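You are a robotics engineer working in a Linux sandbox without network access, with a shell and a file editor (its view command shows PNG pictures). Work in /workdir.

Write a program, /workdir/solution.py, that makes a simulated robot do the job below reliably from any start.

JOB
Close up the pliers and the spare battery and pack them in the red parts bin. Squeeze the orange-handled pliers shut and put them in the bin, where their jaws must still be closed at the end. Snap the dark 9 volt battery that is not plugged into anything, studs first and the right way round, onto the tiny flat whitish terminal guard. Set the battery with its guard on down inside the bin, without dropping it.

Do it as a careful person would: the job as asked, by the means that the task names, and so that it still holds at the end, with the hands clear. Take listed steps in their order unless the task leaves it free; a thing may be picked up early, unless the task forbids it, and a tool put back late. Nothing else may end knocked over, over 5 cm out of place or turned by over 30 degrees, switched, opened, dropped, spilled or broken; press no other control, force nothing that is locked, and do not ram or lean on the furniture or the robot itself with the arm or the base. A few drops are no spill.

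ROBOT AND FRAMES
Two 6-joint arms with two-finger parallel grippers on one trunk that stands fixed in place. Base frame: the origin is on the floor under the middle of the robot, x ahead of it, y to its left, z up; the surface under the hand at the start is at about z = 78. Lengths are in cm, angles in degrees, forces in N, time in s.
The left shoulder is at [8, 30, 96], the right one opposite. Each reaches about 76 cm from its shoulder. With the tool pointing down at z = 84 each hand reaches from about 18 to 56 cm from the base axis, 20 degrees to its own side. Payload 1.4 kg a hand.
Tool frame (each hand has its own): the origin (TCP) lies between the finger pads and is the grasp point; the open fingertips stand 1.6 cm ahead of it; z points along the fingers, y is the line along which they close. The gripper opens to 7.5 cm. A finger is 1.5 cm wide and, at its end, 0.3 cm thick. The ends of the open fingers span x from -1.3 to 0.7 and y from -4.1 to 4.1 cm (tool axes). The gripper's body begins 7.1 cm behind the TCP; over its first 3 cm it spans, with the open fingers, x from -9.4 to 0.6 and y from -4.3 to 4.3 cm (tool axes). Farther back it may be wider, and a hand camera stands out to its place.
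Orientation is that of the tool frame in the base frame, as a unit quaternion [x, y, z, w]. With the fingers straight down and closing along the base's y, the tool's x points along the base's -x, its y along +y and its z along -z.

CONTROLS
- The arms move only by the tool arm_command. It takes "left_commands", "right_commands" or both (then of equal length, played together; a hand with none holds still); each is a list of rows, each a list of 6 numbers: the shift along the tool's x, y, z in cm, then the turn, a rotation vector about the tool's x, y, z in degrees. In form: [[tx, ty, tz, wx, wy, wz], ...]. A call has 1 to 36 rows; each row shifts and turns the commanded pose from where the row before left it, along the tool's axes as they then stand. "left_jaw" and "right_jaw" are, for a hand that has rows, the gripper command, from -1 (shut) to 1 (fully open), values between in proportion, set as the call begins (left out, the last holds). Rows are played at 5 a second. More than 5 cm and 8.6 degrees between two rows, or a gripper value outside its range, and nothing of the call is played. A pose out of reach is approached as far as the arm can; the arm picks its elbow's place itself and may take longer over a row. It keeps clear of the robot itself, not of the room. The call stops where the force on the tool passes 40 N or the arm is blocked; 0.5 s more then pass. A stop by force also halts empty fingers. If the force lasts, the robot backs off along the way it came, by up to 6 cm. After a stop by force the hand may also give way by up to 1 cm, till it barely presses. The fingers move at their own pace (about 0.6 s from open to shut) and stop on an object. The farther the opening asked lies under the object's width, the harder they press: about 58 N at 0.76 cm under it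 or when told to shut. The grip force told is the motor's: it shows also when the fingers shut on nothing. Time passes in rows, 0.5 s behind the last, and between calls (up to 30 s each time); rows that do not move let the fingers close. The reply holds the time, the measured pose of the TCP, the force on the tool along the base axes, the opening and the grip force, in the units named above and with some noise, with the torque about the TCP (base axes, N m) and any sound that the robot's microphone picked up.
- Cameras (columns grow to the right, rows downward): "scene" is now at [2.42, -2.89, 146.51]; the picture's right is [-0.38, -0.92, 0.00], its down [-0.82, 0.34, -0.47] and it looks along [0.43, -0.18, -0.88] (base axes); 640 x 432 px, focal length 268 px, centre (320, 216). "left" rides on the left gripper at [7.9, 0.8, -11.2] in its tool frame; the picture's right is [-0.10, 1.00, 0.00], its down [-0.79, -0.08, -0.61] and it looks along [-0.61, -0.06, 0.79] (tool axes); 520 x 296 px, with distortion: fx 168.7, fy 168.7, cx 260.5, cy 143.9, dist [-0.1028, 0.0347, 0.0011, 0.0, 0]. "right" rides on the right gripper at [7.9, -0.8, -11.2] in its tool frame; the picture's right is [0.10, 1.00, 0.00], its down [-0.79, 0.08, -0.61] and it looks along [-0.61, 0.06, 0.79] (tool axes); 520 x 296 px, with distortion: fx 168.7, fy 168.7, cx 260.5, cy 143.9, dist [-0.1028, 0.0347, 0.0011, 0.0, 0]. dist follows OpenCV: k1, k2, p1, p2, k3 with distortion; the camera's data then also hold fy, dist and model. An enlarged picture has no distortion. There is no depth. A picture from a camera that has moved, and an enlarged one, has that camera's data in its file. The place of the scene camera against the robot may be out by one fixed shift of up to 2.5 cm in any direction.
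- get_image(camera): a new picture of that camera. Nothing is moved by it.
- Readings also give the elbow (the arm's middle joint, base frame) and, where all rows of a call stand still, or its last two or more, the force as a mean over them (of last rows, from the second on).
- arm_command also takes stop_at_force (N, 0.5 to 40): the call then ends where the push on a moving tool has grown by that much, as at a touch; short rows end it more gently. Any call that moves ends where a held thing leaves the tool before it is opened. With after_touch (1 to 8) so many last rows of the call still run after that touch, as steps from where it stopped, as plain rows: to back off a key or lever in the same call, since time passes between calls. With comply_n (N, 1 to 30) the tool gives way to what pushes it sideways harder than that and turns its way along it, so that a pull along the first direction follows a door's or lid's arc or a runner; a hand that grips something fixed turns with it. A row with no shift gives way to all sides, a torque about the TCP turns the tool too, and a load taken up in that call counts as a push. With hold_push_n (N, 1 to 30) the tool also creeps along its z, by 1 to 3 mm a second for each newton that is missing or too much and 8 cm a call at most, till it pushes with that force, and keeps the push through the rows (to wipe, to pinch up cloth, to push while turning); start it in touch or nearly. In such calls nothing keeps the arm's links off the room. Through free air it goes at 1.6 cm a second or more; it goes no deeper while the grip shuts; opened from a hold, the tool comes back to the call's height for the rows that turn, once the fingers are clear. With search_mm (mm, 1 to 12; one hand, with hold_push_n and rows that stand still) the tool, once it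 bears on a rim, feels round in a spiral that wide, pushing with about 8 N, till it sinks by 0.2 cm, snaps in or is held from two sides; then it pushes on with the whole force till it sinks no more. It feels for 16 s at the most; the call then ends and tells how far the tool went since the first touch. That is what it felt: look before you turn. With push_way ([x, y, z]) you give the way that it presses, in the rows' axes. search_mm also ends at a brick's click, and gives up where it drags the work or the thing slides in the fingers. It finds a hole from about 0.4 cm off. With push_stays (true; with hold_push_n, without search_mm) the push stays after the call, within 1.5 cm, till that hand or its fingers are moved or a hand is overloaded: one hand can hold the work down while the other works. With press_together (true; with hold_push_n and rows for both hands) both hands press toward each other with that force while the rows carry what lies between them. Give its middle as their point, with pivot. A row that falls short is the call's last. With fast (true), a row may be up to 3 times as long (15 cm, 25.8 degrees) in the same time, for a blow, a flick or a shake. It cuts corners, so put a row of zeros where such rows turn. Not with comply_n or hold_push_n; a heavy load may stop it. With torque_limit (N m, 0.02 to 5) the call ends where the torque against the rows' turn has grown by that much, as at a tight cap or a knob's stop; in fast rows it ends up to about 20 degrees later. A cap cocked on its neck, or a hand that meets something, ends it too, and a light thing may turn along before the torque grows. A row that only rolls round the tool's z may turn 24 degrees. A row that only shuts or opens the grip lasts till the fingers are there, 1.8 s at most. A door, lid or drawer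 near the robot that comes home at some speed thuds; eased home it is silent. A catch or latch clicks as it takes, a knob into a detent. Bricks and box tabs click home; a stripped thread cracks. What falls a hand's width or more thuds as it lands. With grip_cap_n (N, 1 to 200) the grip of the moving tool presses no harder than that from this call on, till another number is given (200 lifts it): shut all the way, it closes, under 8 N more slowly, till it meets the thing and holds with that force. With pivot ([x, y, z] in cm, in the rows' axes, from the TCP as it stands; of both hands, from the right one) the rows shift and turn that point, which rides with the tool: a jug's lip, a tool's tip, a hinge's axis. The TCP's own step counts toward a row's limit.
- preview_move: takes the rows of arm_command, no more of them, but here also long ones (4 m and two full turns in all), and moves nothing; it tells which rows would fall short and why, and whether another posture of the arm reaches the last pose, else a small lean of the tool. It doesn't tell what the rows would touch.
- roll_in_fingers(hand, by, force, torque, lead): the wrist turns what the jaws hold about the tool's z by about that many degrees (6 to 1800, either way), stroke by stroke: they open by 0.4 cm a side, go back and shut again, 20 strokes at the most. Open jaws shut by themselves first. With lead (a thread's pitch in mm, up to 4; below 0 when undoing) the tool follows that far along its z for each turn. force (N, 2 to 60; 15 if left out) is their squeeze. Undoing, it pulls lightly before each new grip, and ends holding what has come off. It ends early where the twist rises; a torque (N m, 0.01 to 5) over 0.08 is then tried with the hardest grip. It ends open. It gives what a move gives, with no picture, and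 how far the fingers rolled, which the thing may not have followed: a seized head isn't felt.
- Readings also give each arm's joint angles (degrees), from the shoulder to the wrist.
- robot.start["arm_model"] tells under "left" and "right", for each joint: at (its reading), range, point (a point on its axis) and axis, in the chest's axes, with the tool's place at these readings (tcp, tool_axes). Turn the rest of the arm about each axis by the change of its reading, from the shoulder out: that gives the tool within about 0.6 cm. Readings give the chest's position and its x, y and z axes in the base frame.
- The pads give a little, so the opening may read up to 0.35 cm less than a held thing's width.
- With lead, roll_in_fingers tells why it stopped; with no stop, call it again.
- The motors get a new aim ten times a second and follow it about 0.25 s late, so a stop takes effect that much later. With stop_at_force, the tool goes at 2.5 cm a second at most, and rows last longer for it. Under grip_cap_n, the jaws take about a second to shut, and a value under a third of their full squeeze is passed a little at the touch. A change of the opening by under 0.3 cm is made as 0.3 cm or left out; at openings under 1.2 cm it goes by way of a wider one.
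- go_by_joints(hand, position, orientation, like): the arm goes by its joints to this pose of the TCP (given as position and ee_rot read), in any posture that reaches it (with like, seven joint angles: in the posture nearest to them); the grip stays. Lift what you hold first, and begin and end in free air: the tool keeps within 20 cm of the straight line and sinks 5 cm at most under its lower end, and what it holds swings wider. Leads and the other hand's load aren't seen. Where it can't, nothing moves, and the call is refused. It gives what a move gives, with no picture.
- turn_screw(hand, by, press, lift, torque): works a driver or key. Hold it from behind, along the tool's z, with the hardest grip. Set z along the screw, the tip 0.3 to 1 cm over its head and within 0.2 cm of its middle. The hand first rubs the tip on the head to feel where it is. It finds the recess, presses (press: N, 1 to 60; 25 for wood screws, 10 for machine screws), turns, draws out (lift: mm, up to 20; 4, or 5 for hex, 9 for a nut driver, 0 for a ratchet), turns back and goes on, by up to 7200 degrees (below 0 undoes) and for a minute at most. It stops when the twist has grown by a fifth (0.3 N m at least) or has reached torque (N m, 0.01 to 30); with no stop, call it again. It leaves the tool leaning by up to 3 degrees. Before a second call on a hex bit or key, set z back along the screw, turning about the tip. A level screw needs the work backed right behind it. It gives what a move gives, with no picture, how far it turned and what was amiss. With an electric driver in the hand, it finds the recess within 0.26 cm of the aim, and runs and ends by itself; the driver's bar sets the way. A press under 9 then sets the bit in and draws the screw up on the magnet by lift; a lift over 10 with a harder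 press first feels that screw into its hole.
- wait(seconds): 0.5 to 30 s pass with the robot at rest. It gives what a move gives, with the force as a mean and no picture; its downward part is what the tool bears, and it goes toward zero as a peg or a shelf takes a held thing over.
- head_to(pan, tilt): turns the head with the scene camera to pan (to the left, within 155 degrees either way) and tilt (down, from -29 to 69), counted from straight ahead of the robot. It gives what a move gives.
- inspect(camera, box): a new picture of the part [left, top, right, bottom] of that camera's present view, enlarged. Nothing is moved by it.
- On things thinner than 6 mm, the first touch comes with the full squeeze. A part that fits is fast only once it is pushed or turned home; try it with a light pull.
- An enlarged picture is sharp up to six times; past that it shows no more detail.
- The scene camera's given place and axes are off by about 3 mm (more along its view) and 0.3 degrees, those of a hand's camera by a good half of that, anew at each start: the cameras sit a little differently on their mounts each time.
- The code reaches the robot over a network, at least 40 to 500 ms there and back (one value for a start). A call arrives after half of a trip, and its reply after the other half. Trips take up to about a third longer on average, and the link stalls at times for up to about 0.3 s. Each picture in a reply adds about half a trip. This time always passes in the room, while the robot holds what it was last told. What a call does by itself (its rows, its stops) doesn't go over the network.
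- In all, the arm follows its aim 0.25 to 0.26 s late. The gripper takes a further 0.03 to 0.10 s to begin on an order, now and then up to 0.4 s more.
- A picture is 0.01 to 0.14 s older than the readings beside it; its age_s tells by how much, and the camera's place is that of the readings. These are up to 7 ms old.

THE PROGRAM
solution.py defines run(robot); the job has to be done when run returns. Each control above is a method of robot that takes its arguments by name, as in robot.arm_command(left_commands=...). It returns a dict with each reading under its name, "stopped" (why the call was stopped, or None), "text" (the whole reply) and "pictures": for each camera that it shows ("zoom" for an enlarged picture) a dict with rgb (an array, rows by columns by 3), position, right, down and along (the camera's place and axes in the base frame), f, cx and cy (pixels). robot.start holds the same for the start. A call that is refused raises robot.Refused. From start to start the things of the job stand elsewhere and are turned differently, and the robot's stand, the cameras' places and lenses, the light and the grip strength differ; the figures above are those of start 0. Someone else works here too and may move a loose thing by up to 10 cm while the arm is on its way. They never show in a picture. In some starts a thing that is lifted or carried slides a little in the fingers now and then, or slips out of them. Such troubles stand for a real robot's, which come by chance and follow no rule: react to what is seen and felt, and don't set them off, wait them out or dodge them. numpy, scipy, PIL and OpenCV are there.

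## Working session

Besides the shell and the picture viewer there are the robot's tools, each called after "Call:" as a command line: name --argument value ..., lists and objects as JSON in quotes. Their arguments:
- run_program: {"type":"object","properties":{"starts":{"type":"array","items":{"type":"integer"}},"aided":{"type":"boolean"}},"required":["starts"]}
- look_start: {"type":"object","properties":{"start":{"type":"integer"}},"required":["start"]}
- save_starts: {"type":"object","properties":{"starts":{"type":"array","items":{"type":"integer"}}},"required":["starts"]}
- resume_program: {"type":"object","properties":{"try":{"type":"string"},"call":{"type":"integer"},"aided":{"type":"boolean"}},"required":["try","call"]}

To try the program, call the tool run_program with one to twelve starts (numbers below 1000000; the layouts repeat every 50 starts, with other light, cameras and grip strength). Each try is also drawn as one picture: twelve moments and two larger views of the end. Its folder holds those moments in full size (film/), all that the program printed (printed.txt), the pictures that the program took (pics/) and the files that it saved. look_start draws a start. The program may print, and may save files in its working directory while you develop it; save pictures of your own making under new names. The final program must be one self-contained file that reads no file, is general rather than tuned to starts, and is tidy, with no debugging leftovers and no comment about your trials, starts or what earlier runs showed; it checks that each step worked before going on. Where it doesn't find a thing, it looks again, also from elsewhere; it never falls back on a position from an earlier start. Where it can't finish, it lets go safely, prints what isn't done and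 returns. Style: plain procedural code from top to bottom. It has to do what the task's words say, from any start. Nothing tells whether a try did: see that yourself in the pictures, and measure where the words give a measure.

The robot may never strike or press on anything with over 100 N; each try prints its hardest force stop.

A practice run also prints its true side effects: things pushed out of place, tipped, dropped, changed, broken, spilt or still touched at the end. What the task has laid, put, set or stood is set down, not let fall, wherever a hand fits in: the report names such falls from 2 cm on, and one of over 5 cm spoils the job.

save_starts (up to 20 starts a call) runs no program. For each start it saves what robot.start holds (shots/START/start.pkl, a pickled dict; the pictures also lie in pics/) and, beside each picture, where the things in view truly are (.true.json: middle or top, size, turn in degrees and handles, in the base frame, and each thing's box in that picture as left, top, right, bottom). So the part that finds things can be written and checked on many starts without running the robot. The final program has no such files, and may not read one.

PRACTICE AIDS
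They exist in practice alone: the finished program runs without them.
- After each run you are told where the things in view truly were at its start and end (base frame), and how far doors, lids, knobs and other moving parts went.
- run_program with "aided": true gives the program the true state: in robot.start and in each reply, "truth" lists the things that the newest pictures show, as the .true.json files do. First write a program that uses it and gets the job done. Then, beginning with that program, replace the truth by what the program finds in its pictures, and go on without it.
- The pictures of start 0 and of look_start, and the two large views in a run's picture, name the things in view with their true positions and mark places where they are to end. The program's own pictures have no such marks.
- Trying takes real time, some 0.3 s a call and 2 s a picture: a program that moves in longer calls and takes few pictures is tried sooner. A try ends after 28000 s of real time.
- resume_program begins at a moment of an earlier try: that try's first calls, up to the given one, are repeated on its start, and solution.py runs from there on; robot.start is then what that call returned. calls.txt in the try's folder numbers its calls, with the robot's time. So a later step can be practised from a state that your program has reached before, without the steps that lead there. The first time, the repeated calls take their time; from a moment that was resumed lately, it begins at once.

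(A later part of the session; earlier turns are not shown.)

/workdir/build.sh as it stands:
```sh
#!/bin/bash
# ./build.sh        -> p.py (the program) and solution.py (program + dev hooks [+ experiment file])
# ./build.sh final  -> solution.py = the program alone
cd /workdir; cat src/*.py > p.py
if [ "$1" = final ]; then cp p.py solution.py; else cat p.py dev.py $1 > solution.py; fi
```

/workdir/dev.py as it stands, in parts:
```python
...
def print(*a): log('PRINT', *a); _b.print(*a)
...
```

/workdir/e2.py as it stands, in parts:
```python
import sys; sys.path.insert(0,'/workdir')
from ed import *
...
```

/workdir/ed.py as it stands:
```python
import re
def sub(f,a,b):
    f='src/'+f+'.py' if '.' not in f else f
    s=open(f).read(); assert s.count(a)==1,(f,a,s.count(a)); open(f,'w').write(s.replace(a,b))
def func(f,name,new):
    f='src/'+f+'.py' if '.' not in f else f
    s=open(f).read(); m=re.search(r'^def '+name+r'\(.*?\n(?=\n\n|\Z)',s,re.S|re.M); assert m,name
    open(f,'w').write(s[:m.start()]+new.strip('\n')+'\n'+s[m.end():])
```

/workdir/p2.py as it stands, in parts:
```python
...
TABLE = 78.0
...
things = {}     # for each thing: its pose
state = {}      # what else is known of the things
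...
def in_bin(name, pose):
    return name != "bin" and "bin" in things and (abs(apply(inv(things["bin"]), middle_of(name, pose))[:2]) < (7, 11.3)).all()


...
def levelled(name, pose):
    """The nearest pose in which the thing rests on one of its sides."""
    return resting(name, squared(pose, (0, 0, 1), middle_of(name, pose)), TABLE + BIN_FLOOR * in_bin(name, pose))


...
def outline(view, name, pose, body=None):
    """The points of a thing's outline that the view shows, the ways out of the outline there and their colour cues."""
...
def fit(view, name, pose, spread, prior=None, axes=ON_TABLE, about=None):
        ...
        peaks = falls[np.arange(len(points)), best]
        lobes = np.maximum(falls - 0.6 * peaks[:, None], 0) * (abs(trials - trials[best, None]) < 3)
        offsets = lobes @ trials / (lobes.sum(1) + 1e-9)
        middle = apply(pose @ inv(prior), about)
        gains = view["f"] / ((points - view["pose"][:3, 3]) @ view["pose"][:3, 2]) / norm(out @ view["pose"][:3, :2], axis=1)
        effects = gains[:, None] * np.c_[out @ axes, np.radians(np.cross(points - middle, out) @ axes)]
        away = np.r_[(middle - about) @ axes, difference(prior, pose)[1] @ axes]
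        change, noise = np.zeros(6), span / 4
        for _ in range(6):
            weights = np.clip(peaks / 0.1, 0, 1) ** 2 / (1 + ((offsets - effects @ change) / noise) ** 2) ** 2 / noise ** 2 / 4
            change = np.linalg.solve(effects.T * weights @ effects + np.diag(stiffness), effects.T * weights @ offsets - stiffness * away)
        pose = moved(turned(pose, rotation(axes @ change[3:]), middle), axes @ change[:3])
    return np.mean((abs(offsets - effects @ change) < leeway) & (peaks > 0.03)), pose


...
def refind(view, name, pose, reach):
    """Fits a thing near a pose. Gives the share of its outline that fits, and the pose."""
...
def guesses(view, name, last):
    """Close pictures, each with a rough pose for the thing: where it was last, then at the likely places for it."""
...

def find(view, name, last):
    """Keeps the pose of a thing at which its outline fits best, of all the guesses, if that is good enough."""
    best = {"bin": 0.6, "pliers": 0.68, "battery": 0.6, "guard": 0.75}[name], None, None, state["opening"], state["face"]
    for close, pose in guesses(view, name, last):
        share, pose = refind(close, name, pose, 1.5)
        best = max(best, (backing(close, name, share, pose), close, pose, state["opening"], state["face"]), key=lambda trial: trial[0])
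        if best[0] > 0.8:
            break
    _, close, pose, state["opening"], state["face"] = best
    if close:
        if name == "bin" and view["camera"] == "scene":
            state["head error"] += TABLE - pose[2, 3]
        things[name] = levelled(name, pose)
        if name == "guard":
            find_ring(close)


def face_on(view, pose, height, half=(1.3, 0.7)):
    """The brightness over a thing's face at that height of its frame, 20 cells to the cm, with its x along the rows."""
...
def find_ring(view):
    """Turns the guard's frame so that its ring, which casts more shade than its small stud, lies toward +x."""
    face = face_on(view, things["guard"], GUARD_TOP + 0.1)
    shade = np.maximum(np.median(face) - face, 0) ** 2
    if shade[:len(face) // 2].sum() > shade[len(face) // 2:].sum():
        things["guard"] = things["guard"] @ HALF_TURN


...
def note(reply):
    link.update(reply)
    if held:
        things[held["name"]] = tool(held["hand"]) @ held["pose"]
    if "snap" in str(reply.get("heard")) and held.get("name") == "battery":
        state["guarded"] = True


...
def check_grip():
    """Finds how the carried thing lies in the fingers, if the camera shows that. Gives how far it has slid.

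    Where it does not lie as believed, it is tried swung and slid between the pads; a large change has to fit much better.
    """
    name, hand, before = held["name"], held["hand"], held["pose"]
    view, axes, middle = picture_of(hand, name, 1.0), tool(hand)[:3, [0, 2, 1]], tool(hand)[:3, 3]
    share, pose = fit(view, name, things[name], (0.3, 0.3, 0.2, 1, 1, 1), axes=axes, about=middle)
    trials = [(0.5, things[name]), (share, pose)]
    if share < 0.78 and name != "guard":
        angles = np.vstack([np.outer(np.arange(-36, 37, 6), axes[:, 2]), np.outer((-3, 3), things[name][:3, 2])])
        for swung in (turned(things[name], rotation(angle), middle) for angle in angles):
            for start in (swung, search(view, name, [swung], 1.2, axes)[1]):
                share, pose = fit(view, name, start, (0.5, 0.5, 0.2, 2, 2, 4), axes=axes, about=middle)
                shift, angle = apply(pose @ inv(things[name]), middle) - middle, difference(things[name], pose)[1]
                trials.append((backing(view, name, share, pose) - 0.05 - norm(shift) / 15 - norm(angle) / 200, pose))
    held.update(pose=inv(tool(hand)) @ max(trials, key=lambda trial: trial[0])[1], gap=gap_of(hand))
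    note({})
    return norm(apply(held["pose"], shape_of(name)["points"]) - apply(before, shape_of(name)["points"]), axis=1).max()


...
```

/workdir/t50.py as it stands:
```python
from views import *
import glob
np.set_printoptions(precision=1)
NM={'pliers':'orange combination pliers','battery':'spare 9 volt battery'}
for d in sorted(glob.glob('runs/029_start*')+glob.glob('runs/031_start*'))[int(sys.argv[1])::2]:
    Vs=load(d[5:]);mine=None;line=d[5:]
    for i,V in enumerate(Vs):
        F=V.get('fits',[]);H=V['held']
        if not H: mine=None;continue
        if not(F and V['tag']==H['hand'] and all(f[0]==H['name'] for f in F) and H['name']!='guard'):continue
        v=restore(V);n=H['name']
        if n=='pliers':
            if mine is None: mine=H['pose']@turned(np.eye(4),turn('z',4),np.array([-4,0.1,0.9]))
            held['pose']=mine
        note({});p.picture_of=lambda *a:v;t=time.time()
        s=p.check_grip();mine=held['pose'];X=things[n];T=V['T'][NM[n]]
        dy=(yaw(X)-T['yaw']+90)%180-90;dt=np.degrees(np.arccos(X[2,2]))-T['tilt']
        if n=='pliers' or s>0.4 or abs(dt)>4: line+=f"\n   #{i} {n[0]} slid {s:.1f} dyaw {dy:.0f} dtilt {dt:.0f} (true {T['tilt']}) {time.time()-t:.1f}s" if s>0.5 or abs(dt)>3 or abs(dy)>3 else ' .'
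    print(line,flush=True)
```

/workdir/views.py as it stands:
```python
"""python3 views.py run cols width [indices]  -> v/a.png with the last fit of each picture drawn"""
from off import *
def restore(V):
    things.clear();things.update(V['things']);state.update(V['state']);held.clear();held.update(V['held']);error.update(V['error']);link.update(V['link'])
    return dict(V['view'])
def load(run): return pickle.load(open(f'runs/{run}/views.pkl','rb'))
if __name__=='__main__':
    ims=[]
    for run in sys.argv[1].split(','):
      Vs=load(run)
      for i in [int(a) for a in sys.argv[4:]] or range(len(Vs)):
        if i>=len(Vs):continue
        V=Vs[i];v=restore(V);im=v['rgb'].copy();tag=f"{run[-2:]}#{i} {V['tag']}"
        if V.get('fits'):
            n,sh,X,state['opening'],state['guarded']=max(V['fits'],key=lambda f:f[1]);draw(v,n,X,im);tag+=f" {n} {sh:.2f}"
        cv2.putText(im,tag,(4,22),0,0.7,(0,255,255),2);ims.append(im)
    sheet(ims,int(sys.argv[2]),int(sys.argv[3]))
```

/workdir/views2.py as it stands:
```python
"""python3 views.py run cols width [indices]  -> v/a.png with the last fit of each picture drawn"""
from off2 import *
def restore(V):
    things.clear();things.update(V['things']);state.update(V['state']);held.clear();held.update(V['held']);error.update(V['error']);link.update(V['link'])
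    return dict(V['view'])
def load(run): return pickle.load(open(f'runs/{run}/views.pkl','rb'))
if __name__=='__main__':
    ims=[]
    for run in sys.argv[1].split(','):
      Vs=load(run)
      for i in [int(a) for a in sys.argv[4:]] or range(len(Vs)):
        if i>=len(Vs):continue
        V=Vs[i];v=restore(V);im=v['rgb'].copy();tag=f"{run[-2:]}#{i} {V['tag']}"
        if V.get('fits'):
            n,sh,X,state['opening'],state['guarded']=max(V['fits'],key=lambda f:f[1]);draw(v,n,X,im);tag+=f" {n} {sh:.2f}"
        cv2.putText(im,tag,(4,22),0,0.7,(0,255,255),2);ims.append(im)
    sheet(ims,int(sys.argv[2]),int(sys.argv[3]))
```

```bash
cd /workdir && cat > e3.py <<'EOF'
import sys; sys.path.insert(0,'/workdir')
from ed import *
func('c_sight','backing','''
def backing(view, name, share, pose, expected=0):
    """The share of an outline that fits, counted less where few of its points show, or fewer than expected."""
    needed = max({"bin": 100, "pliers": 130, "battery": 70, "guard": 70}[name], expected)
    return share * min(len(outline(view, name, pose)[0]) / needed, 1)
''')
func('c_sight','find','''
def find(view, name, last):
    """Keeps the pose of a thing at which its outline fits best, if that is good enough; better still for it to have left the bin."""
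    best = {"bin": 0.6, "pliers": 0.68, "battery": 0.7, "guard": 0.75}[name], None, None, state["opening"], state["face"]
    for close, pose in guesses(view, name, last):
        share, pose = refind(close, name, pose, 1.5)
        score = backing(close, name, share, pose) - 0.12 * (last is not None and in_bin(name, last) and not in_bin(name, pose))
        best = max(best, (score, close, pose, state["opening"], state["face"]), key=lambda trial: trial[0])
        if best[0] > 0.8:
            break
    _, close, pose, state["opening"], state["face"] = best
    if close:
        if name == "bin" and view["camera"] == "scene":
            state["head error"] += TABLE - pose[2, 3]
        things[name] = levelled(name, pose)
        if name == "guard":
            find_ring(close)
''')
sub('e_look','''    trials = [(0.5, things[name]), (share, pose)]
''','''    trials, expected = [(0.5, things[name]), (share, pose)], len(outline(view, name, pose)[0])
''')
sub('e_look','''backing(view, name, share, pose) - 0.05''','''backing(view, name, share, pose, expected) - 0.05''')
sub('e_look','''    for _ in range(6):
        if missing:
''','''    for count in range(6):
        if set(missing) - set(packed) or missing and count < 2:
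''')
EOF
python3 e3.py; cat src/*.py > p2.py; cat > t73.py <<'EOF'
from views2 import *
import glob
np.set_printoptions(precision=1)
NM={'pliers':'orange combination pliers','battery':'spare 9 volt battery'}
for d,i,V in pickle.load(open('grips.pkl','rb')):
    v=restore(V);n='battery';note({});T=V['T'][NM[n]]
    if len(outline(v,n,things[n])[0])<30: continue
    p.picture_of=lambda *a:v;sl=p.check_grip();X=things[n]
    print(f"{d}#{i} slid {sl:.1f} dtilt {np.degrees(np.arccos(X[2,2]))-T['tilt']:.0f} (true {T['tilt']})",flush=True)
EOF
python3 t73.py; sed 's/from views import/from views2 import/' t50.py > t50b.py; cat /tmp/plan_base.txt /tmp/plan_new.txt | sort -n -s -k1,1
```

```text
029_start0#41 slid 0.2 dtilt -3 (true 83)
029_start22#82 slid 0.1 dtilt 1 (true 2)
029_start8#48 slid 0.1 dtilt 1 (true 66)
031_start15#100 slid 0.0 dtilt 1 (true 4)
031_start15#104 slid 0.8 dtilt -2 (true 19)
031_start15#107 slid 0.6 dtilt -6 (true 21)
031_start16#121 slid 0.6 dtilt 2 (true 5)
031_start9#72 slid 0.2 dtilt -1 (true 2)
033_start24#96 slid 0.1 dtilt 0 (true 9)
033_start6#64 slid 0.2 dtilt -2 (true 5)
034_start32#94 slid 0.2 dtilt 0 (true 6)
034_start32#99 slid 0.0 dtilt -20 (true 30)
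034_start32#103 slid 0.1 dtilt -31 (true 38)
034_start61#144 slid 0.1 dtilt 2 (true 10)
0 P r w6.5 p10 3.0/0.9/0.3 t2 |S l w2.6 p10 3.0/3.0/6.0 |B r w2.6 p20 2.5/1.4/0.9 t9 17s
0 P r w6.5 p10 3.0/0.9/0.4 t2 |S l w2.6 p10 3.0/3.0/6.0 |B r w2.6 p20 2.5/1.1/1.3 t8 22s
1 P l w6.5 p30 3.0/0.8/0.8 t14 |G l w3.0 p10 3.0/3.0/6.0 |S l w2.6 p10 3.0/3.0/6.0 |B l w1.7 p50 3.0/1.3/1.6 t5 23s
1 P l w6.5 p30 3.0/0.8/0.6 t17 |G l w3.0 p10 3.0/3.0/6.0 |S l w2.6 p10 3.0/3.0/6.0 |B l w1.7 p50 3.0/1.5/1.0 t5 49s
2 P r w6.5 p0 2.8/0.6/0.1 t9 |S l w2.6 p10 3.0/3.0/6.0 |B l w1.7 p10 3.0/3.0/6.0 >r w1.7 p10 3.0/1.5/1.2 t5 25s
2 P r w6.5 p0 2.8/0.7/0.2 t12 |S l w2.6 p10 3.0/3.0/6.0 |B l w1.7 p50 3.0/1.3/0.8 t8 31s
3 P r w6.5 p30 3.0/0.9/0.3 t14 |G l w2.0 p50 1.4/1.4/6.0 |S l w2.6 p20 2.2/3.0/6.0 |B r w2.6 p20 3.0/0.9/0.9 t6 38s
3 P r w6.5 p20 3.0/0.9/0.3 t16 |G l w2.0 p50 1.4/1.4/6.0 |S l w2.6 p20 2.2/3.0/6.0 |B r w2.6 p20 3.0/0.7/1.4 t4 71s
4 P r w6.5 p10 3.0/0.9/0.3 t15 |G l w2.0 p40 2.4/3.0/6.0 |S l w2.6 p20 2.2/3.0/6.0 |B r w1.7 p20 3.0/1.4/1.4 t5 20s
4 P r w6.5 p20 3.0/0.9/0.2 t11 |G l w2.0 p40 2.4/3.0/6.0 |S l w2.6 p20 2.2/3.0/6.0 |B r w1.7 p20 3.0/1.0/1.2 t7 36s
5 P r w6.5 p30 3.0/0.9/0.2 t15 |G l w2.0 p20 2.5/3.0/6.0 |S l w2.6 p20 3.0/3.0/6.0 |B r w1.7 p30 3.0/0.8/0.9 t10 21s
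5 P r w6.5 p20 3.0/0.7/0.3 t21 |G l w2.0 p20 2.5/3.0/6.0 |S l w2.6 p20 3.0/3.0/6.0 |B r w1.7 p30 3.0/0.9/0.9 t7 48s
6 P r w6.5 p30 3.0/0.7/0.8 t16 |S l w2.6 p10 3.0/3.0/6.0 |B r w2.6 p0 3.0/1.8/2.0 t6 15s
7 P r w6.5 p30 3.0/0.9/0.3 t2 |S l w2.6 p10 3.0/2.7/5.7 |B l w2.6 p10 2.6/3.0/6.0 >r w1.7 p10 3.0/1.5/1.2 t6 46s
8 P r w6.5 p0 3.0/0.6/0.2 t4 |S l w2.6 p20 3.0/3.0/6.0 |B r w1.7 p10 2.1/1.3/1.4 t6 28s
9 P r w6.5 p0 1.8/0.9/0.2 t5 |G l w3.0 p10 3.0/3.0/6.0 |S l w2.6 p10 3.0/3.0/6.0 |B r w2.6 p20 3.0/1.5/1.6 t9 54s
10 P r w6.5 p30 3.0/0.9/0.3 t14 |G l w2.0 p10 3.0/3.0/6.0 |S l w2.6 p20 3.0/3.0/6.0 |B l w2.6 p10 3.0/3.0/6.0 >r w2.6 p20 3.0/0.6/1.9 t6 53s
11 P r w6.5 p50 1.4/0.5/0.2 t11 |G l w2.0 p40 2.8/3.0/6.0 |S l w2.6 p30 3.0/1.0/6.0 |B l w1.7 p20 3.0/3.0/6.0 >r w1.7 p50 3.0/0.5/0.7 t7 56s
```

```bash
cd /workdir && pkill -f "t29.py 0 40"; (python3 t29b.py 24 40 > /tmp/plan_new2.txt 2>&1 &); sleep 560; cat /tmp/plan_new.txt /tmp/plan_new2.txt | tail -n +7
```

```text
6 P r w6.5 p20 3.0/0.9/0.7 t16 |S l w2.6 p10 3.0/3.0/6.0 |B r w2.6 p10 3.0/1.6/1.7 t3 20s
7 P r w6.5 p20 3.0/0.9/0.3 t11 |S l w2.6 p10 3.0/2.7/5.7 |B l w2.6 p10 2.6/3.0/6.0 >r w2.6 p10 3.0/1.3/1.5 t5 37s
8 P r w6.5 p10 3.0/0.5/0.2 t12 |S l w2.6 p20 3.0/3.0/6.0 |B r w1.7 p10 2.4/1.4/1.2 t4 24s
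9 P r w6.5 p10 2.9/0.9/0.3 t19 |G l w3.0 p10 3.0/3.0/6.0 |S l w2.6 p10 3.0/3.0/6.0 |B r w2.6 p10 3.0/1.5/1.7 t8 35s
10 P r w6.5 p20 3.0/0.8/0.2 t17 |G l w2.0 p10 3.0/3.0/6.0 |S l w2.6 p20 3.0/3.0/6.0 |B r w1.7 p30 3.0/0.9/0.7 t9 36s
11 P r w6.5 p0 3.0/0.3/0.1 t30 |G l w2.0 p40 2.8/3.0/6.0 |S l w2.6 p30 3.0/1.0/6.0 |B l w1.7 p20 3.0/3.0/6.0 >r w2.6 p30 3.0/0.1/1.3 t2 38s
12 P r w6.5 p30 3.0/0.9/0.7 t16 |S l w2.6 p20 3.0/3.0/6.0 |B r w2.6 p0 3.0/1.5/1.8 t2 14s
13 P r w6.5 p20 3.0/0.9/0.3 t6 |G l w2.0 p10 3.0/3.0/6.0 |S l w2.6 p20 3.0/3.0/6.0 |B r w1.7 p50 3.0/1.6/0.6 t10 27s
14 P r w6.5 p20 3.0/0.8/0.2 t17 |G l w2.0 p10 3.0/3.0/6.0 |S l w2.6 p20 3.0/3.0/6.0 |B l w2.6 p10 3.0/3.0/6.0 >r w2.6 p20 3.0/0.8/1.3 t5 34s
15 P r w6.5 p20 3.0/0.9/0.4 t2 |G l w2.0 p20 2.7/3.0/4.9 |S l w2.6 p10 3.0/3.0/6.0 |B l w1.7 p50 3.0/1.4/0.8 t10 29s
16 P r w6.5 p0 2.2/0.9/0.4 t2 |G l w3.0 p10 3.0/3.0/6.0 |S l w2.6 p10 3.0/3.0/6.0 |B r w2.6 p10 3.0/1.3/1.2 t6 29s
17 P r w6.5 p20 3.0/0.9/0.3 t11 |G l w2.0 p20 2.8/3.0/6.0 |S l w2.6 p10 3.0/3.0/6.0 |B r w2.6 p10 3.0/1.3/1.5 t5 28s
18 P r w6.5 p10 3.0/0.9/0.2 t16 |S l w2.6 p20 3.0/2.9/6.0 |B r w1.7 p30 3.0/1.1/1.6 t6 18s
19 P r w6.5 p10 2.9/0.9/0.3 t12 |S l w2.6 p10 3.0/3.0/6.0 |B r w2.6 p20 2.5/1.1/1.6 t8 16s
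20 P r w6.5 p20 3.0/1.0/0.6 t14 |S l w2.6 p20 3.0/3.0/6.0 |B r w2.6 p20 3.0/1.6/1.8 t11 13s
21 P r w6.5 p20 3.0/0.9/0.3 t11 |G l w2.0 p20 2.9/3.0/6.0 |S l w2.6 p20 3.0/3.0/6.0 |B l w2.6 p20 3.0/3.0/6.0 >r w2.6 p10 3.0/1.3/1.5 t5 37s
22 P r w6.5 p20 3.0/0.9/0.3 t11 |G l w2.0 p20 2.2/2.8/6.0 |S l w2.6 p20 3.0/3.0/6.0 |B r w1.7 p20 3.0/1.4/1.5 t10 28s
23 P r w6.5 p0 3.0/0.6/0.2 t24 |G l w2.0 p20 0.7/2.8/6.0 |S l w2.6 p20 3.0/3.0/6.0 |B r w2.6 p30 3.0/0.9/0.8 t4 35s
24 P r w6.5 p40 3.0/0.8/0.5 t16 |G l w2.0 p40 2.3/3.0/2.1 |S l w2.6 p20 2.2/3.0/6.0 |B l w2.6 p20 3.0/3.0/6.0 >r w2.6 p20 3.0/0.9/1.3 t6 36s
25 P l w6.5 p30 3.0/0.7/0.8 t19 |G l w2.0 p10 3.0/3.0/6.0 |S l w2.6 p20 3.0/3.0/6.0 |B r w1.7 p30 3.0/0.8/0.8 t10 21s
26 P r w6.5 p20 3.0/0.5/0.2 t23 |G l w2.0 p10 3.0/3.0/6.0 |S l w2.6 p20 3.0/3.0/6.0 |B r w1.7 p30 3.0/0.7/0.5 t7 15s
24 P r w6.5 p40 3.0/0.8/0.5 t16 |G l w2.0 p40 2.3/3.0/2.1 |S l w2.6 p20 2.2/3.0/6.0 |B l w2.6 p20 3.0/3.0/6.0 >r w2.6 p20 3.0/0.9/1.3 t6 44s
25 P l w6.5 p30 3.0/0.7/0.8 t19 |G l w2.0 p10 3.0/3.0/6.0 |S l w2.6 p20 3.0/3.0/6.0 |B r w1.7 p30 3.0/0.8/0.8 t10 32s
26 P r w6.5 p20 3.0/0.5/0.2 t23 |G l w2.0 p10 3.0/3.0/6.0 |S l w2.6 p20 3.0/3.0/6.0 |B r w1.7 p30 3.0/0.7/0.5 t7 33s
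27 P r w6.5 p20 2.5/0.9/0.3 t10 |G l w3.0 p20 3.0/3.0/5.9 |S l w2.6 p10 3.0/3.0/6.0 |B r w2.6 p30 3.0/1.1/0.8 t10 34s
28 P l w6.5 p30 3.0/0.4/0.8 t24 |G l w2.0 p30 2.5/3.0/6.0 |S l w2.6 p20 3.0/3.0/6.0 |B l w2.6 p10 3.0/3.0/6.0 >r w2.6 p20 3.0/0.5/1.4 t3 36s
29 P r w6.5 p20 3.0/0.7/0.3 t20 |G l w2.0 p50 1.4/1.4/5.6 |S l w2.6 p20 3.0/3.0/6.0 |B l w2.6 p20 3.0/3.0/6.0 >r w2.6 p30 3.0/0.8/1.4 t8 42s
30 P r w6.5 p0 3.0/0.9/0.4 t16 |G l w2.0 p10 3.0/3.0/6.0 |S l w2.6 p20 2.2/3.0/6.0 |B r w1.7 p20 3.0/1.0/1.8 t6 23s
31 P l w6.5 p10 3.0/0.9/0.3 t5 |G l w2.0 p40 3.0/3.0/6.0 |S l w1.7 p50 1.9/-5.7/6.0 >l w2.6 p10 3.0/3.0/6.0 |B l w2.6 p10 3.0/1.2/0.9 t9 31s
32 P r w6.5 p20 2.8/0.9/0.3 t4 |G l w2.0 p40 2.4/3.0/6.0 |S l w2.6 p10 3.0/3.0/6.0 |B l w1.7 p50 3.0/1.5/1.2 t10 31s
33 P r w6.5 p20 3.0/0.9/0.3 t16 |S l w2.6 p20 3.0/3.0/6.0 |B l w2.6 p20 3.0/3.0/6.0 >r w2.6 p20 3.0/0.8/1.8 t5 25s
34 P r w6.5 p10 3.0/0.9/0.4 t2 |G l w3.0 p40 3.0/3.0/6.0 |S l w2.6 p10 3.0/3.0/6.0 |B r w2.6 p0 3.0/1.5/1.0 t3 33s
35 P r w6.5 p20 3.0/0.9/0.3 t10 |G l w3.0 p40 2.1/3.0/5.9 |S l w2.6 p10 3.0/3.0/6.0 |B l w2.6 p20 3.0/3.0/6.0 >r w1.7 p20 3.0/1.0/1.6 t9 36s
36 P r w6.5 p10 3.0/0.7/0.1 t14 |G l w2.0 p20 2.5/2.8/6.0 |S l w2.6 p10 3.0/3.0/6.0 |B r w2.6 p20 2.8/1.0/1.2 t4 29s
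37 P r w6.5 p10 3.0/0.4/0.5 t29 |G l w2.0 p40 2.9/3.0/6.0 |S l w2.6 p30 3.0/1.0/6.0 |B l w1.7 p20 3.0/3.0/6.0 >r w1.7 p40 3.0/0.5/0.8 t9 35s
38 P r w6.5 p10 3.0/0.9/0.3 t19 |G r w3.0 p40 2.2/3.0/6.0 |S l w2.6 p10 3.0/3.0/6.0 |B r w2.6 p10 2.1/1.5/1.7 t8 25s
39 P r w6.5 p20 3.0/0.9/0.3 t10 |G l w3.0 p10 1.4/3.0/5.9 |S l w2.6 p10 3.0/3.0/6.0 |B r w2.6 p30 3.0/1.1/0.8 t10 38s
```

```bash
cd /workdir && pkill -f t29b; ./build.sh && python3 -c "import p"
```

```text
(no output)
```

Call:
run_program --starts '[29,11,37,28,25,30,32,33,79,87,73,76]' --aided true

```text
start 29: the program ran to its end; ended at 660 s after 476 calls; force stops 0; side effects: none; picture: runs/035_start29/film.png
truly, at the start (base frame, cm): pliers handle middle [36.1, -11.3, 78.9], turned to 30.0 degrees (shut 0.0, open 30.0); orange combination pliers middle [41.4, -12.5, 78.9], turned -97.0 degrees; battery terminal guard middle [53.8, 11.8, 78.3], turned -54.0 degrees; spare 9 volt battery middle [58.0, 20.0, 80.3], turned -90.0 degrees; short red wire middle [64.5, -26.6, 78.2], turned -116.0 degrees; red parts bin middle [59.1, -4.3, 84.2], turned 10.0 degrees; cream surface socket middle [74.9, 30.8, 80.0], turned -84.0 degrees; light blue cable middle [77.6, -35.9, 78.8]; white cable middle [80.4, -40.0, 79.2]; tall blue housing middle [66.5, 63.5, 81.2], turned -104.0 degrees; white switch third rocker middle [75.0, 4.2, 80.4], turned to 7.0 degrees (shut -7.0, open 7.0)
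truly, at the end (base frame, cm): pliers handle middle [60.1, -2.5, 79.3], turned to 0.0 degrees (shut 0.0, open 30.0); orange combination pliers middle [62.8, -4.2, 79.3], turned -83.0 degrees; battery terminal guard middle [58.8, -10.7, 78.7], turned 97.0 degrees; spare 9 volt battery middle [58.8, -10.7, 81.1], turned 98.0 degrees; tall blue housing middle [66.5, 63.5, 81.2], turned -104.0 degrees; cream surface socket middle [74.9, 30.8, 80.0], turned -84.0 degrees; red parts bin middle [59.2, -4.3, 84.2], turned 10.0 degrees
truly, parts that move: pliers handle turns from 0 (shut) to 30 (open) degrees: 30 at the start, -0 to 30 on the way, 0 at the end; white switch third rocker turns from -7 (shut) to 7 (open) degrees: 7 at the start, 7 to 7 on the way, 7 at the end; white switch second rocker turns from -7 (shut) to 7 (open) degrees: 7 at the start, 7 to 7 on the way, 7 at the end; white switch first rocker turns from -7 (shut) to 7 (open) degrees: -7 at the start, -7 to -7 on the way, -7 at the end
Trouble: the pliers cannot be seen in the expected place.
Done.

start 11: the program ran to its end; ended at 1024 s after 722 calls; force stops 0; side effects: none; picture: runs/035_start11/film.png
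truly, at the start (base frame, cm): pliers handle middle [35.7, -11.6, 78.9], turned to 30.0 degrees (shut 0.0, open 30.0); orange combination pliers middle [41.2, -11.4, 78.9], turned -82.0 degrees; battery terminal guard middle [60.1, 12.5, 78.3], turned 157.0 degrees; spare 9 volt battery middle [63.0, 20.0, 80.3], turned -90.0 degrees; red parts bin middle [65.0, -7.0, 84.2], turned 0.0 degrees; cream surface socket middle [79.9, 30.8, 80.0], turned -84.0 degrees; light blue cable middle [82.6, -35.9, 78.8]
truly, at the end (base frame, cm): pliers handle middle [65.6, -6.0, 79.3], turned to -0.0 degrees (shut 0.0, open 30.0); orange combination pliers middle [68.3, -7.7, 79.3], turned -84.0 degrees; spare 9 volt battery middle [61.7, -14.4, 81.1], turned -176.0 degrees; red parts bin middle [64.1, -7.1, 84.2], turned -1.0 degrees
truly, parts that move: pliers handle turns from 0 (shut) to 30 (open) degrees: 30 at the start, -0 to 30 on the way, -0 at the end; white switch first rocker turns from -7 (shut) to 7 (open) degrees: -7 at the start, -7 to -7 on the way, -7 at the end; white switch third rocker turns from -7 (shut) to 7 (open) degrees: 7 at the start, 7 to 7 on the way, 7 at the end; white switch second rocker turns from -7 (shut) to 7 (open) degrees: 7 at the start, 7 to 7 on the way, 7 at the end
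Trouble: the left arm is at the end of its reach.
Done.

start 37: the program ran to its end; ended at 930 s after 831 calls; force stops 0; side effects: none; picture: runs/035_start37/film.png
truly, at the start (base frame, cm): pliers handle middle [37.2, -15.2, 78.9], turned to 30.0 degrees (shut 0.0, open 30.0); orange combination pliers middle [42.4, -13.6, 78.9], turned -67.0 degrees; battery terminal guard middle [58.0, 12.2, 78.3], turned 144.0 degrees; spare 9 volt battery middle [63.0, 20.0, 80.3], turned -90.0 degrees; red parts bin middle [63.9, -8.0, 84.2], turned 176.0 degrees; cream surface socket middle [79.9, 30.8, 80.0], turned -84.0 degrees; light blue cable middle [82.6, -35.9, 78.8]
truly, at the end (base frame, cm): pliers handle middle [64.6, -6.6, 79.3], turned to 0.0 degrees (shut 0.0, open 30.0); orange combination pliers middle [67.4, -8.0, 79.3], turned -78.0 degrees; spare 9 volt battery middle [62.1, -14.7, 81.1], turned 175.0 degrees; red parts bin middle [63.1, -8.4, 84.2], turned 176.0 degrees
truly, parts that move: pliers handle turns from 0 (shut) to 30 (open) degrees: 30 at the start, -0 to 30 on the way, 0 at the end; white switch third rocker turns from -7 (shut) to 7 (open) degrees: 7 at the start, 7 to 7 on the way, 7 at the end; white switch second rocker turns from -7 (shut) to 7 (open) degrees: 7 at the start, 7 to 7 on the way, 7 at the end; white switch first rocker turns from -7 (shut) to 7 (open) degrees: -7 at the start, -7 to -7 on the way, -7 at the end
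Trouble: the right hand was held up.
Trouble: the right arm is at the end of its reach.
Trouble: the pliers did not come down where it should.
Done.

start 28: the program ran to its end; ended at 608 s after 457 calls; force stops 0; side effects: none; picture: runs/035_start28/film.png
truly, at the start (base frame, cm): pliers handle middle [36.6, -11.0, 78.9], turned to 30.0 degrees (shut 0.0, open 30.0); orange combination pliers middle [42.0, -10.9, 78.9], turned -83.0 degrees; battery terminal guard middle [52.5, 18.5, 78.3], turned -153.0 degrees; spare 9 volt battery middle [58.0, 20.0, 80.3], turned -90.0 degrees; short red wire middle [64.5, -26.6, 78.2], turned -116.0 degrees; red parts bin middle [59.7, -1.8, 84.2], turned 172.0 degrees; cream surface socket middle [74.9, 30.8, 80.0], turned -84.0 degrees; light blue cable middle [77.6, -35.9, 78.8]; white cable middle [80.4, -40.0, 79.2]; tall blue housing middle [66.5, 63.5, 81.2], turned -104.0 degrees
truly, at the end (base frame, cm): pliers handle middle [61.0, -1.2, 79.3], turned to 0.0 degrees (shut 0.0, open 30.0); orange combination pliers middle [63.8, -2.7, 79.3], turned -79.0 degrees; spare 9 volt battery middle [57.4, -6.2, 81.1], turned -98.0 degrees; tall blue housing middle [66.5, 63.5, 81.2], turned -104.0 degrees; cream surface socket middle [74.9, 30.8, 80.0], turned -84.0 degrees
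truly, parts that move: pliers handle turns from 0 (shut) to 30 (open) degrees: 30 at the start, -0 to 30 on the way, 0 at the end; white switch third rocker turns from -7 (shut) to 7 (open) degrees: 7 at the start, 7 to 7 on the way, 7 at the end; white switch second rocker turns from -7 (shut) to 7 (open) degrees: 7 at the start, 7 to 7 on the way, 7 at the end; white switch first rocker turns from -7 (shut) to 7 (open) degrees: -7 at the start, -7 to -7 on the way, -7 at the end
Done.

start 25: the program ran to its end; ended at 758 s after 521 calls; force stops 0; side effects: none; picture: runs/035_start25/film.png
truly, at the start (base frame, cm): pliers handle middle [35.9, -10.9, 78.9], turned to 30.0 degrees (shut 0.0, open 30.0); orange combination pliers middle [41.3, -11.4, 78.9], turned -90.0 degrees; battery terminal guard middle [38.1, 15.7, 78.3], turned 11.0 degrees; spare 9 volt battery middle [58.0, 25.0, 80.3], turned -90.0 degrees; short red wire middle [64.5, -21.6, 78.2], turned -116.0 degrees; red parts bin middle [57.7, -0.8, 84.2], turned 173.0 degrees; cream surface socket middle [74.9, 35.8, 80.0], turned -84.0 degrees; light blue cable middle [77.6, -30.9, 78.8]; white cable middle [80.4, -35.0, 79.2]; white triple switch middle [76.9, 9.1, 79.2], turned -93.0 degrees
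truly, at the end (base frame, cm): pliers handle middle [58.1, 0.1, 79.3], turned to -0.0 degrees (shut 0.0, open 30.0); orange combination pliers middle [60.9, -1.3, 79.3], turned -78.0 degrees; battery terminal guard middle [55.1, -5.1, 78.7], turned 85.0 degrees; spare 9 volt battery middle [55.1, -5.1, 81.1], turned 84.0 degrees; cream surface socket middle [74.9, 35.8, 80.0], turned -84.0 degrees
truly, parts that move: pliers handle turns from 0 (shut) to 30 (open) degrees: 30 at the start, -0 to 30 on the way, -0 at the end; white switch first rocker turns from -7 (shut) to 7 (open) degrees: -7 at the start, -7 to -7 on the way, -7 at the end; white switch third rocker turns from -7 (shut) to 7 (open) degrees: 7 at the start, 7 to 7 on the way, 7 at the end; white switch second rocker turns from -7 (shut) to 7 (open) degrees: 7 at the start, 7 to 7 on the way, 7 at the end
Trouble: the guard cannot be seen in the expected place.
Done.

start 30: the program ran to its end; ended at 606 s after 457 calls; force stops 0; side effects: none; picture: runs/035_start30/film.png
truly, at the start (base frame, cm): pliers handle middle [34.2, -29.7, 78.9], turned to 30.0 degrees (shut 0.0, open 30.0); orange combination pliers middle [39.5, -28.8, 78.9], turned -74.0 degrees; battery terminal guard middle [37.4, 11.9, 78.3], turned 56.0 degrees; spare 9 volt battery middle [58.0, 15.0, 80.3], turned -90.0 degrees; red parts bin middle [60.0, -12.0, 84.2], turned 0.0 degrees; cream surface socket middle [74.9, 25.8, 80.0], turned -84.0 degrees; tall blue housing middle [66.5, 58.5, 81.2], turned -104.0 degrees; light blue cable middle [77.6, -40.9, 78.8]; clear-handled screwdriver middle [78.4, -10.5, 78.8], turned 17.0 degrees; white cable middle [80.4, -45.0, 79.2]
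truly, at the end (base frame, cm): pliers handle middle [60.1, -10.5, 79.3], turned to -0.0 degrees (shut 0.0, open 30.0); orange combination pliers middle [62.8, -12.2, 79.3], turned -84.0 degrees; battery terminal guard middle [57.7, -18.1, 78.7], turned -171.0 degrees; red parts bin middle [59.9, -12.0, 84.2], turned 0.0 degrees; tall blue housing middle [66.5, 58.5, 81.2], turned -104.0 degrees
truly, parts that move: pliers handle turns from 0 (shut) to 30 (open) degrees: 30 at the start, -0 to 30 on the way, -0 at the end; white switch third rocker turns from -7 (shut) to 7 (open) degrees: 7 at the start, 7 to 7 on the way, 7 at the end; white switch second rocker turns from -7 (shut) to 7 (open) degrees: 7 at the start, 7 to 7 on the way, 7 at the end; white switch first rocker turns from -7 (shut) to 7 (open) degrees: -7 at the start, -7 to -7 on the way, -7 at the end
Done.

start 32: the program ran to its end; ended at 595 s after 448 calls; force stops 0; side effects: none; picture: runs/035_start32/film.png
truly, at the start (base frame, cm): pliers handle middle [27.9, -19.7, 78.9], turned to 30.0 degrees (shut 0.0, open 30.0); orange combination pliers middle [33.1, -21.3, 78.9], turned -101.0 degrees; battery terminal guard middle [37.1, 5.9, 78.3], turned -77.0 degrees; short red wire middle [54.5, -31.6, 78.2], turned -116.0 degrees; spare 9 volt battery middle [48.0, 15.0, 80.3], turned -90.0 degrees; red parts bin middle [47.3, -10.6, 84.2], turned 0.0 degrees; cream surface socket middle [64.9, 25.8, 80.0], turned -84.0 degrees; light blue cable middle [67.6, -40.9, 78.8]; clear-handled screwdriver middle [68.4, -10.5, 78.8], turned 17.0 degrees; tall blue housing middle [56.5, 58.5, 81.2], turned -104.0 degrees; white cable middle [70.4, -45.0,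 79.2]; single-stripped white lead middle [66.5, -6.3, 78.2], turned -168.0 degrees; single-stripped blue lead middle [71.2, -8.0, 78.2], turned 179.0 degrees; white switch third rocker middle [65.0, -0.8, 80.4], turned to 7.0 degrees (shut -7.0, open 7.0); white switch second rocker middle [66.9, -0.9, 80.4], turned to 7.0 degrees (shut -7.0, open 7.0); white triple switch middle [66.9, -0.9, 79.2], turned -93.0 degrees
truly, at the end (base frame, cm): pliers handle middle [45.9, -9.0, 79.3], turned to 0.0 degrees (shut 0.0, open 30.0); orange combination pliers middle [48.5, -10.8, 79.3], turned -86.0 degrees; battery terminal guard middle [43.1, -16.9, 78.7], turned -91.0 degrees; spare 9 volt battery middle [43.1, -16.9, 81.1], turned -89.0 degrees; short red wire middle [54.5, -31.6, 78.2], turned -116.0 degrees; red parts bin middle [47.3, -10.6, 84.2], turned 0.0 degrees; tall blue housing middle [56.5, 58.5, 81.2], turned -104.0 degrees; cream surface socket middle [64.9, 25.8, 80.0], turned -84.0 degrees; light blue cable middle [67.6, -40.9, 78.8]; white cable middle [70.4, -45.0, 79.2]; clear-handled screwdriver middle [68.4, -10.5, 78.8], turned 17.0 degrees
truly, parts that move: pliers handle turns from 0 (shut) to 30 (open) degrees: 30 at the start, -0 to 30 on the way, 0 at the end; white switch third rocker turns from -7 (shut) to 7 (open) degrees: 7 at the start, 7 to 7 on the way, 7 at the end; white switch second rocker turns from -7 (shut) to 7 (open) degrees: 7 at the start, 7 to 7 on the way, 7 at the end; white switch first rocker turns from -7 (shut) to 7 (open) degrees: -7 at the start, -7 to -7 on the way, -7 at the end; earth terminal screw turns from 0 (shut) to 540 (open) degrees: 0 at the start, 0 to 0 on the way, 0 at the end; neutral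 terminal screw turns from 0 (shut) to 540 (open) degrees: 0 at the start, 0 to 0 on the way, 0 at the end; live terminal screw turns from 0 (shut) to 540 (open) degrees: 0 at the start, 0 to 0 on the way, 0 at the end; feed terminal screw turns from 0 (shut) to 540 (open) degrees: 0 at the start, 0 to 0 on the way, 0 at the end
Done.

start 33: the program ran to its end; ended at 584 s after 443 calls; force stops 0; side effects: none; picture: runs/035_start33/film.png
truly, at the start (base frame, cm): pliers handle middle [32.7, -19.9, 78.9], turned to 30.0 degrees (shut 0.0, open 30.0); orange combination pliers middle [38.1, -19.4, 78.9], turned -79.0 degrees; battery terminal guard middle [52.8, 12.0, 78.3], turned -41.0 degrees; spare 9 volt battery middle [58.0, 20.0, 80.3], turned -90.0 degrees; short red wire middle [64.5, -26.6, 78.2], turned -116.0 degrees; red parts bin middle [59.0, -8.6, 84.2], turned 6.0 degrees; cream surface socket middle [74.9, 30.8, 80.0], turned -84.0 degrees; light blue cable middle [77.6, -35.9, 78.8]; white cable middle [80.4, -40.0, 79.2]; tall blue housing middle [66.5, 63.5, 81.2], turned -104.0 degrees; clear-handled screwdriver middle [78.4, -5.5, 78.8], turned 17.0 degrees; white switch third rocker middle [75.0, 4.2, 80.4], turned to 7.0 degrees (shut -7.0, open 7.0)
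truly, at the end (base frame, cm): pliers handle middle [59.1, -6.9, 79.3], turned to -0.0 degrees (shut 0.0, open 30.0); orange combination pliers middle [61.9, -8.4, 79.3], turned -78.0 degrees; battery terminal guard middle [58.9, -16.1, 78.7], turned -80.0 degrees; spare 9 volt battery middle [58.9, -16.1, 81.1], turned -80.0 degrees; red parts bin middle [59.0, -8.6, 84.2], turned 6.0 degrees; tall blue housing middle [66.5, 63.5, 81.2], turned -104.0 degrees; cream surface socket middle [74.9, 30.8, 80.0], turned -84.0 degrees
truly, parts that move: pliers handle turns from 0 (shut) to 30 (open) degrees: 30 at the start, -0 to 30 on the way, -0 at the end; white switch third rocker turns from -7 (shut) to 7 (open) degrees: 7 at the start, 7 to 7 on the way, 7 at the end; white switch second rocker turns from -7 (shut) to 7 (open) degrees: 7 at the start, 7 to 7 on the way, 7 at the end; white switch first rocker turns from -7 (shut) to 7 (open) degrees: -7 at the start, -7 to -7 on the way, -7 at the end
Trouble: the pliers cannot be seen in the expected place.
Done.

start 79: the program ran to its end; ended at 643 s after 435 calls; force stops 0; side effects: none; picture: runs/035_start79/film.png
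truly, at the start (base frame, cm): pliers handle middle [36.1, -11.3, 78.9], turned to 30.0 degrees (shut 0.0, open 30.0); orange combination pliers middle [41.4, -12.5, 78.9], turned -97.0 degrees; battery terminal guard middle [53.8, 11.8, 78.3], turned -54.0 degrees; spare 9 volt battery middle [58.0, 20.0, 80.3], turned -90.0 degrees; short red wire middle [64.5, -26.6, 78.2], turned -116.0 degrees; red parts bin middle [59.1, -4.3, 84.2], turned 10.0 degrees; cream surface socket middle [74.9, 30.8, 80.0], turned -84.0 degrees; light blue cable middle [77.6, -35.9, 78.8]; white cable middle [80.4, -40.0, 79.2]; tall blue housing middle [66.5, 63.5, 81.2], turned -104.0 degrees
truly, at the end (base frame, cm): pliers handle middle [60.2, -2.4, 79.3], turned to 0.0 degrees (shut 0.0, open 30.0); orange combination pliers middle [63.0, -3.9, 79.3], turned -80.0 degrees; battery terminal guard middle [56.2, -1.7, 78.7], turned -89.0 degrees; tall blue housing middle [66.5, 63.5, 81.2], turned -104.0 degrees; cream surface socket middle [74.9, 30.8, 80.0], turned -84.0 degrees; red parts bin middle [59.1, -4.3, 84.2], turned 10.0 degrees; spare 9 volt battery middle [56.2, -1.7, 81.1], turned -88.0 degrees
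truly, parts that move: pliers handle turns from 0 (shut) to 30 (open) degrees: 30 at the start, -0 to 30 on the way, 0 at the end; white switch second rocker turns from -7 (shut) to 7 (open) degrees: 7 at the start, 7 to 7 on the way, 7 at the end; white switch first rocker turns from -7 (shut) to 7 (open) degrees: -7 at the start, -7 to -7 on the way, -7 at the end; white switch third rocker turns from -7 (shut) to 7 (open) degrees: 7 at the start, 7 to 7 on the way, 7 at the end
Done.

start 87: the program ran to its end; ended at 611 s after 582 calls; force stops 0; side effects: none; picture: runs/035_start87/film.png
truly, at the start (base frame, cm): pliers handle middle [37.2, -15.2, 78.9], turned to 30.0 degrees (shut 0.0, open 30.0); orange combination pliers middle [42.4, -13.6, 78.9], turned -67.0 degrees; battery terminal guard middle [58.0, 12.2, 78.3], turned 144.0 degrees; spare 9 volt battery middle [63.0, 20.0, 80.3], turned -90.0 degrees; red parts bin middle [63.9, -8.0, 84.2], turned 176.0 degrees; cream surface socket middle [79.9, 30.8, 80.0], turned -84.0 degrees; light blue cable middle [82.6, -35.9, 78.8]
truly, at the end (base frame, cm): pliers handle middle [64.0, -5.8, 79.3], turned to -0.0 degrees (shut 0.0, open 30.0); orange combination pliers middle [66.8, -7.3, 79.3], turned -78.0 degrees; spare 9 volt battery middle [60.9, -12.4, 81.1], turned 90.0 degrees; red parts bin middle [62.5, -7.8, 84.2], turned 177.0 degrees
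truly, parts that move: pliers handle turns from 0 (shut) to 30 (open) degrees: 30 at the start, -0 to 30 on the way, -0 at the end; white switch third rocker turns from -7 (shut) to 7 (open) degrees: 7 at the start, 7 to 7 on the way, 7 at the end; white switch second rocker turns from -7 (shut) to 7 (open) degrees: 7 at the start, 7 to 7 on the way, 7 at the end; white switch first rocker turns from -7 (shut) to 7 (open) degrees: -7 at the start, -7 to -7 on the way, -7 at the end
Trouble: the right hand was held up.
Trouble: the right arm is at the end of its reach.
Done.

start 73: the program ran to its end; ended at 625 s after 523 calls; force stops 0; side effects: none; picture: runs/035_start73/film.png
truly, at the start (base frame, cm): pliers handle middle [34.1, -21.5, 78.9], turned to 30.0 degrees (shut 0.0, open 30.0); orange combination pliers middle [39.4, -20.3, 78.9], turned -71.0 degrees; battery terminal guard middle [49.5, 8.2, 78.3], turned -129.0 degrees; spare 9 volt battery middle [58.0, 25.0, 80.3], turned -90.0 degrees; short red wire middle [64.5, -21.6, 78.2], turned -116.0 degrees; red parts bin middle [60.0, -2.0, 84.2], turned 0.0 degrees; cream surface socket middle [74.9, 35.8, 80.0], turned -84.0 degrees; light blue cable middle [77.6, -30.9, 78.8]; white cable middle [80.4, -35.0, 79.2]; white triple switch middle [76.9, 9.1, 79.2], turned -93.0 degrees
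truly, at the end (base frame, cm): pliers handle middle [60.9, -0.6, 79.3], turned to 0.0 degrees (shut 0.0, open 30.0); orange combination pliers middle [63.6, -2.3, 79.3], turned -83.0 degrees; battery terminal guard middle [59.6, -8.7, 78.7], turned -169.0 degrees; spare 9 volt battery middle [59.6, -8.7, 81.1], turned -168.0 degrees; cream surface socket middle [74.9, 35.8, 80.0], turned -84.0 degrees
truly, parts that move: pliers handle turns from 0 (shut) to 30 (open) degrees: 30 at the start, -0 to 30 on the way, 0 at the end; white switch first rocker turns from -7 (shut) to 7 (open) degrees: -7 at the start, -7 to -7 on the way, -7 at the end; white switch third rocker turns from -7 (shut) to 7 (open) degrees: 7 at the start, 7 to 7 on the way, 7 at the end; white switch second rocker turns from -7 (shut) to 7 (open) degrees: 7 at the start, 7 to 7 on the way, 7 at the end
Trouble: the guard cannot be seen in the expected place.
Done.

start 76: the program ran to its end; ended at 538 s after 491 calls; force stops 0; side effects: none; picture: runs/035_start76/film.png
truly, at the start (base frame, cm): pliers handle middle [33.2, -16.0, 78.9], turned to 30.0 degrees (shut 0.0, open 30.0); orange combination pliers middle [38.4, -14.6, 78.9], turned -69.0 degrees; battery terminal guard middle [42.8, 13.2, 78.3], turned 42.0 degrees; spare 9 volt battery middle [58.0, 25.0, 80.3], turned -90.0 degrees; short red wire middle [64.5, -21.6, 78.2], turned -116.0 degrees; red parts bin middle [60.0, -2.0, 84.2], turned 0.0 degrees; cream surface socket middle [74.9, 35.8, 80.0], turned -84.0 degrees; light blue cable middle [77.6, -30.9, 78.8]; white cable middle [80.4, -35.0, 79.2]; white triple switch middle [76.9, 9.1, 79.2], turned -93.0 degrees
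truly, at the end (base frame, cm): pliers handle middle [61.7, -0.2, 79.3], turned to 0.0 degrees (shut 0.0, open 30.0); orange combination pliers middle [64.1, -2.3, 79.3], turned -92.0 degrees; battery terminal guard middle [57.9, -8.1, 78.7], turned 98.0 degrees; spare 9 volt battery middle [57.9, -8.1, 81.1], turned 97.0 degrees; cream surface socket middle [74.9, 35.8, 80.0], turned -84.0 degrees
truly, parts that move: pliers handle turns from 0 (shut) to 30 (open) degrees: 30 at the start, -0 to 30 on the way, 0 at the end; white switch first rocker turns from -7 (shut) to 7 (open) degrees: -7 at the start, -7 to -7 on the way, -7 at the end; white switch second rocker turns from -7 (shut) to 7 (open) degrees: 7 at the start, 7 to 7 on the way, 7 at the end; white switch third rocker turns from -7 (shut) to 7 (open) degrees: 7 at the start, 7 to 7 on the way, 7 at the end
Done.
```

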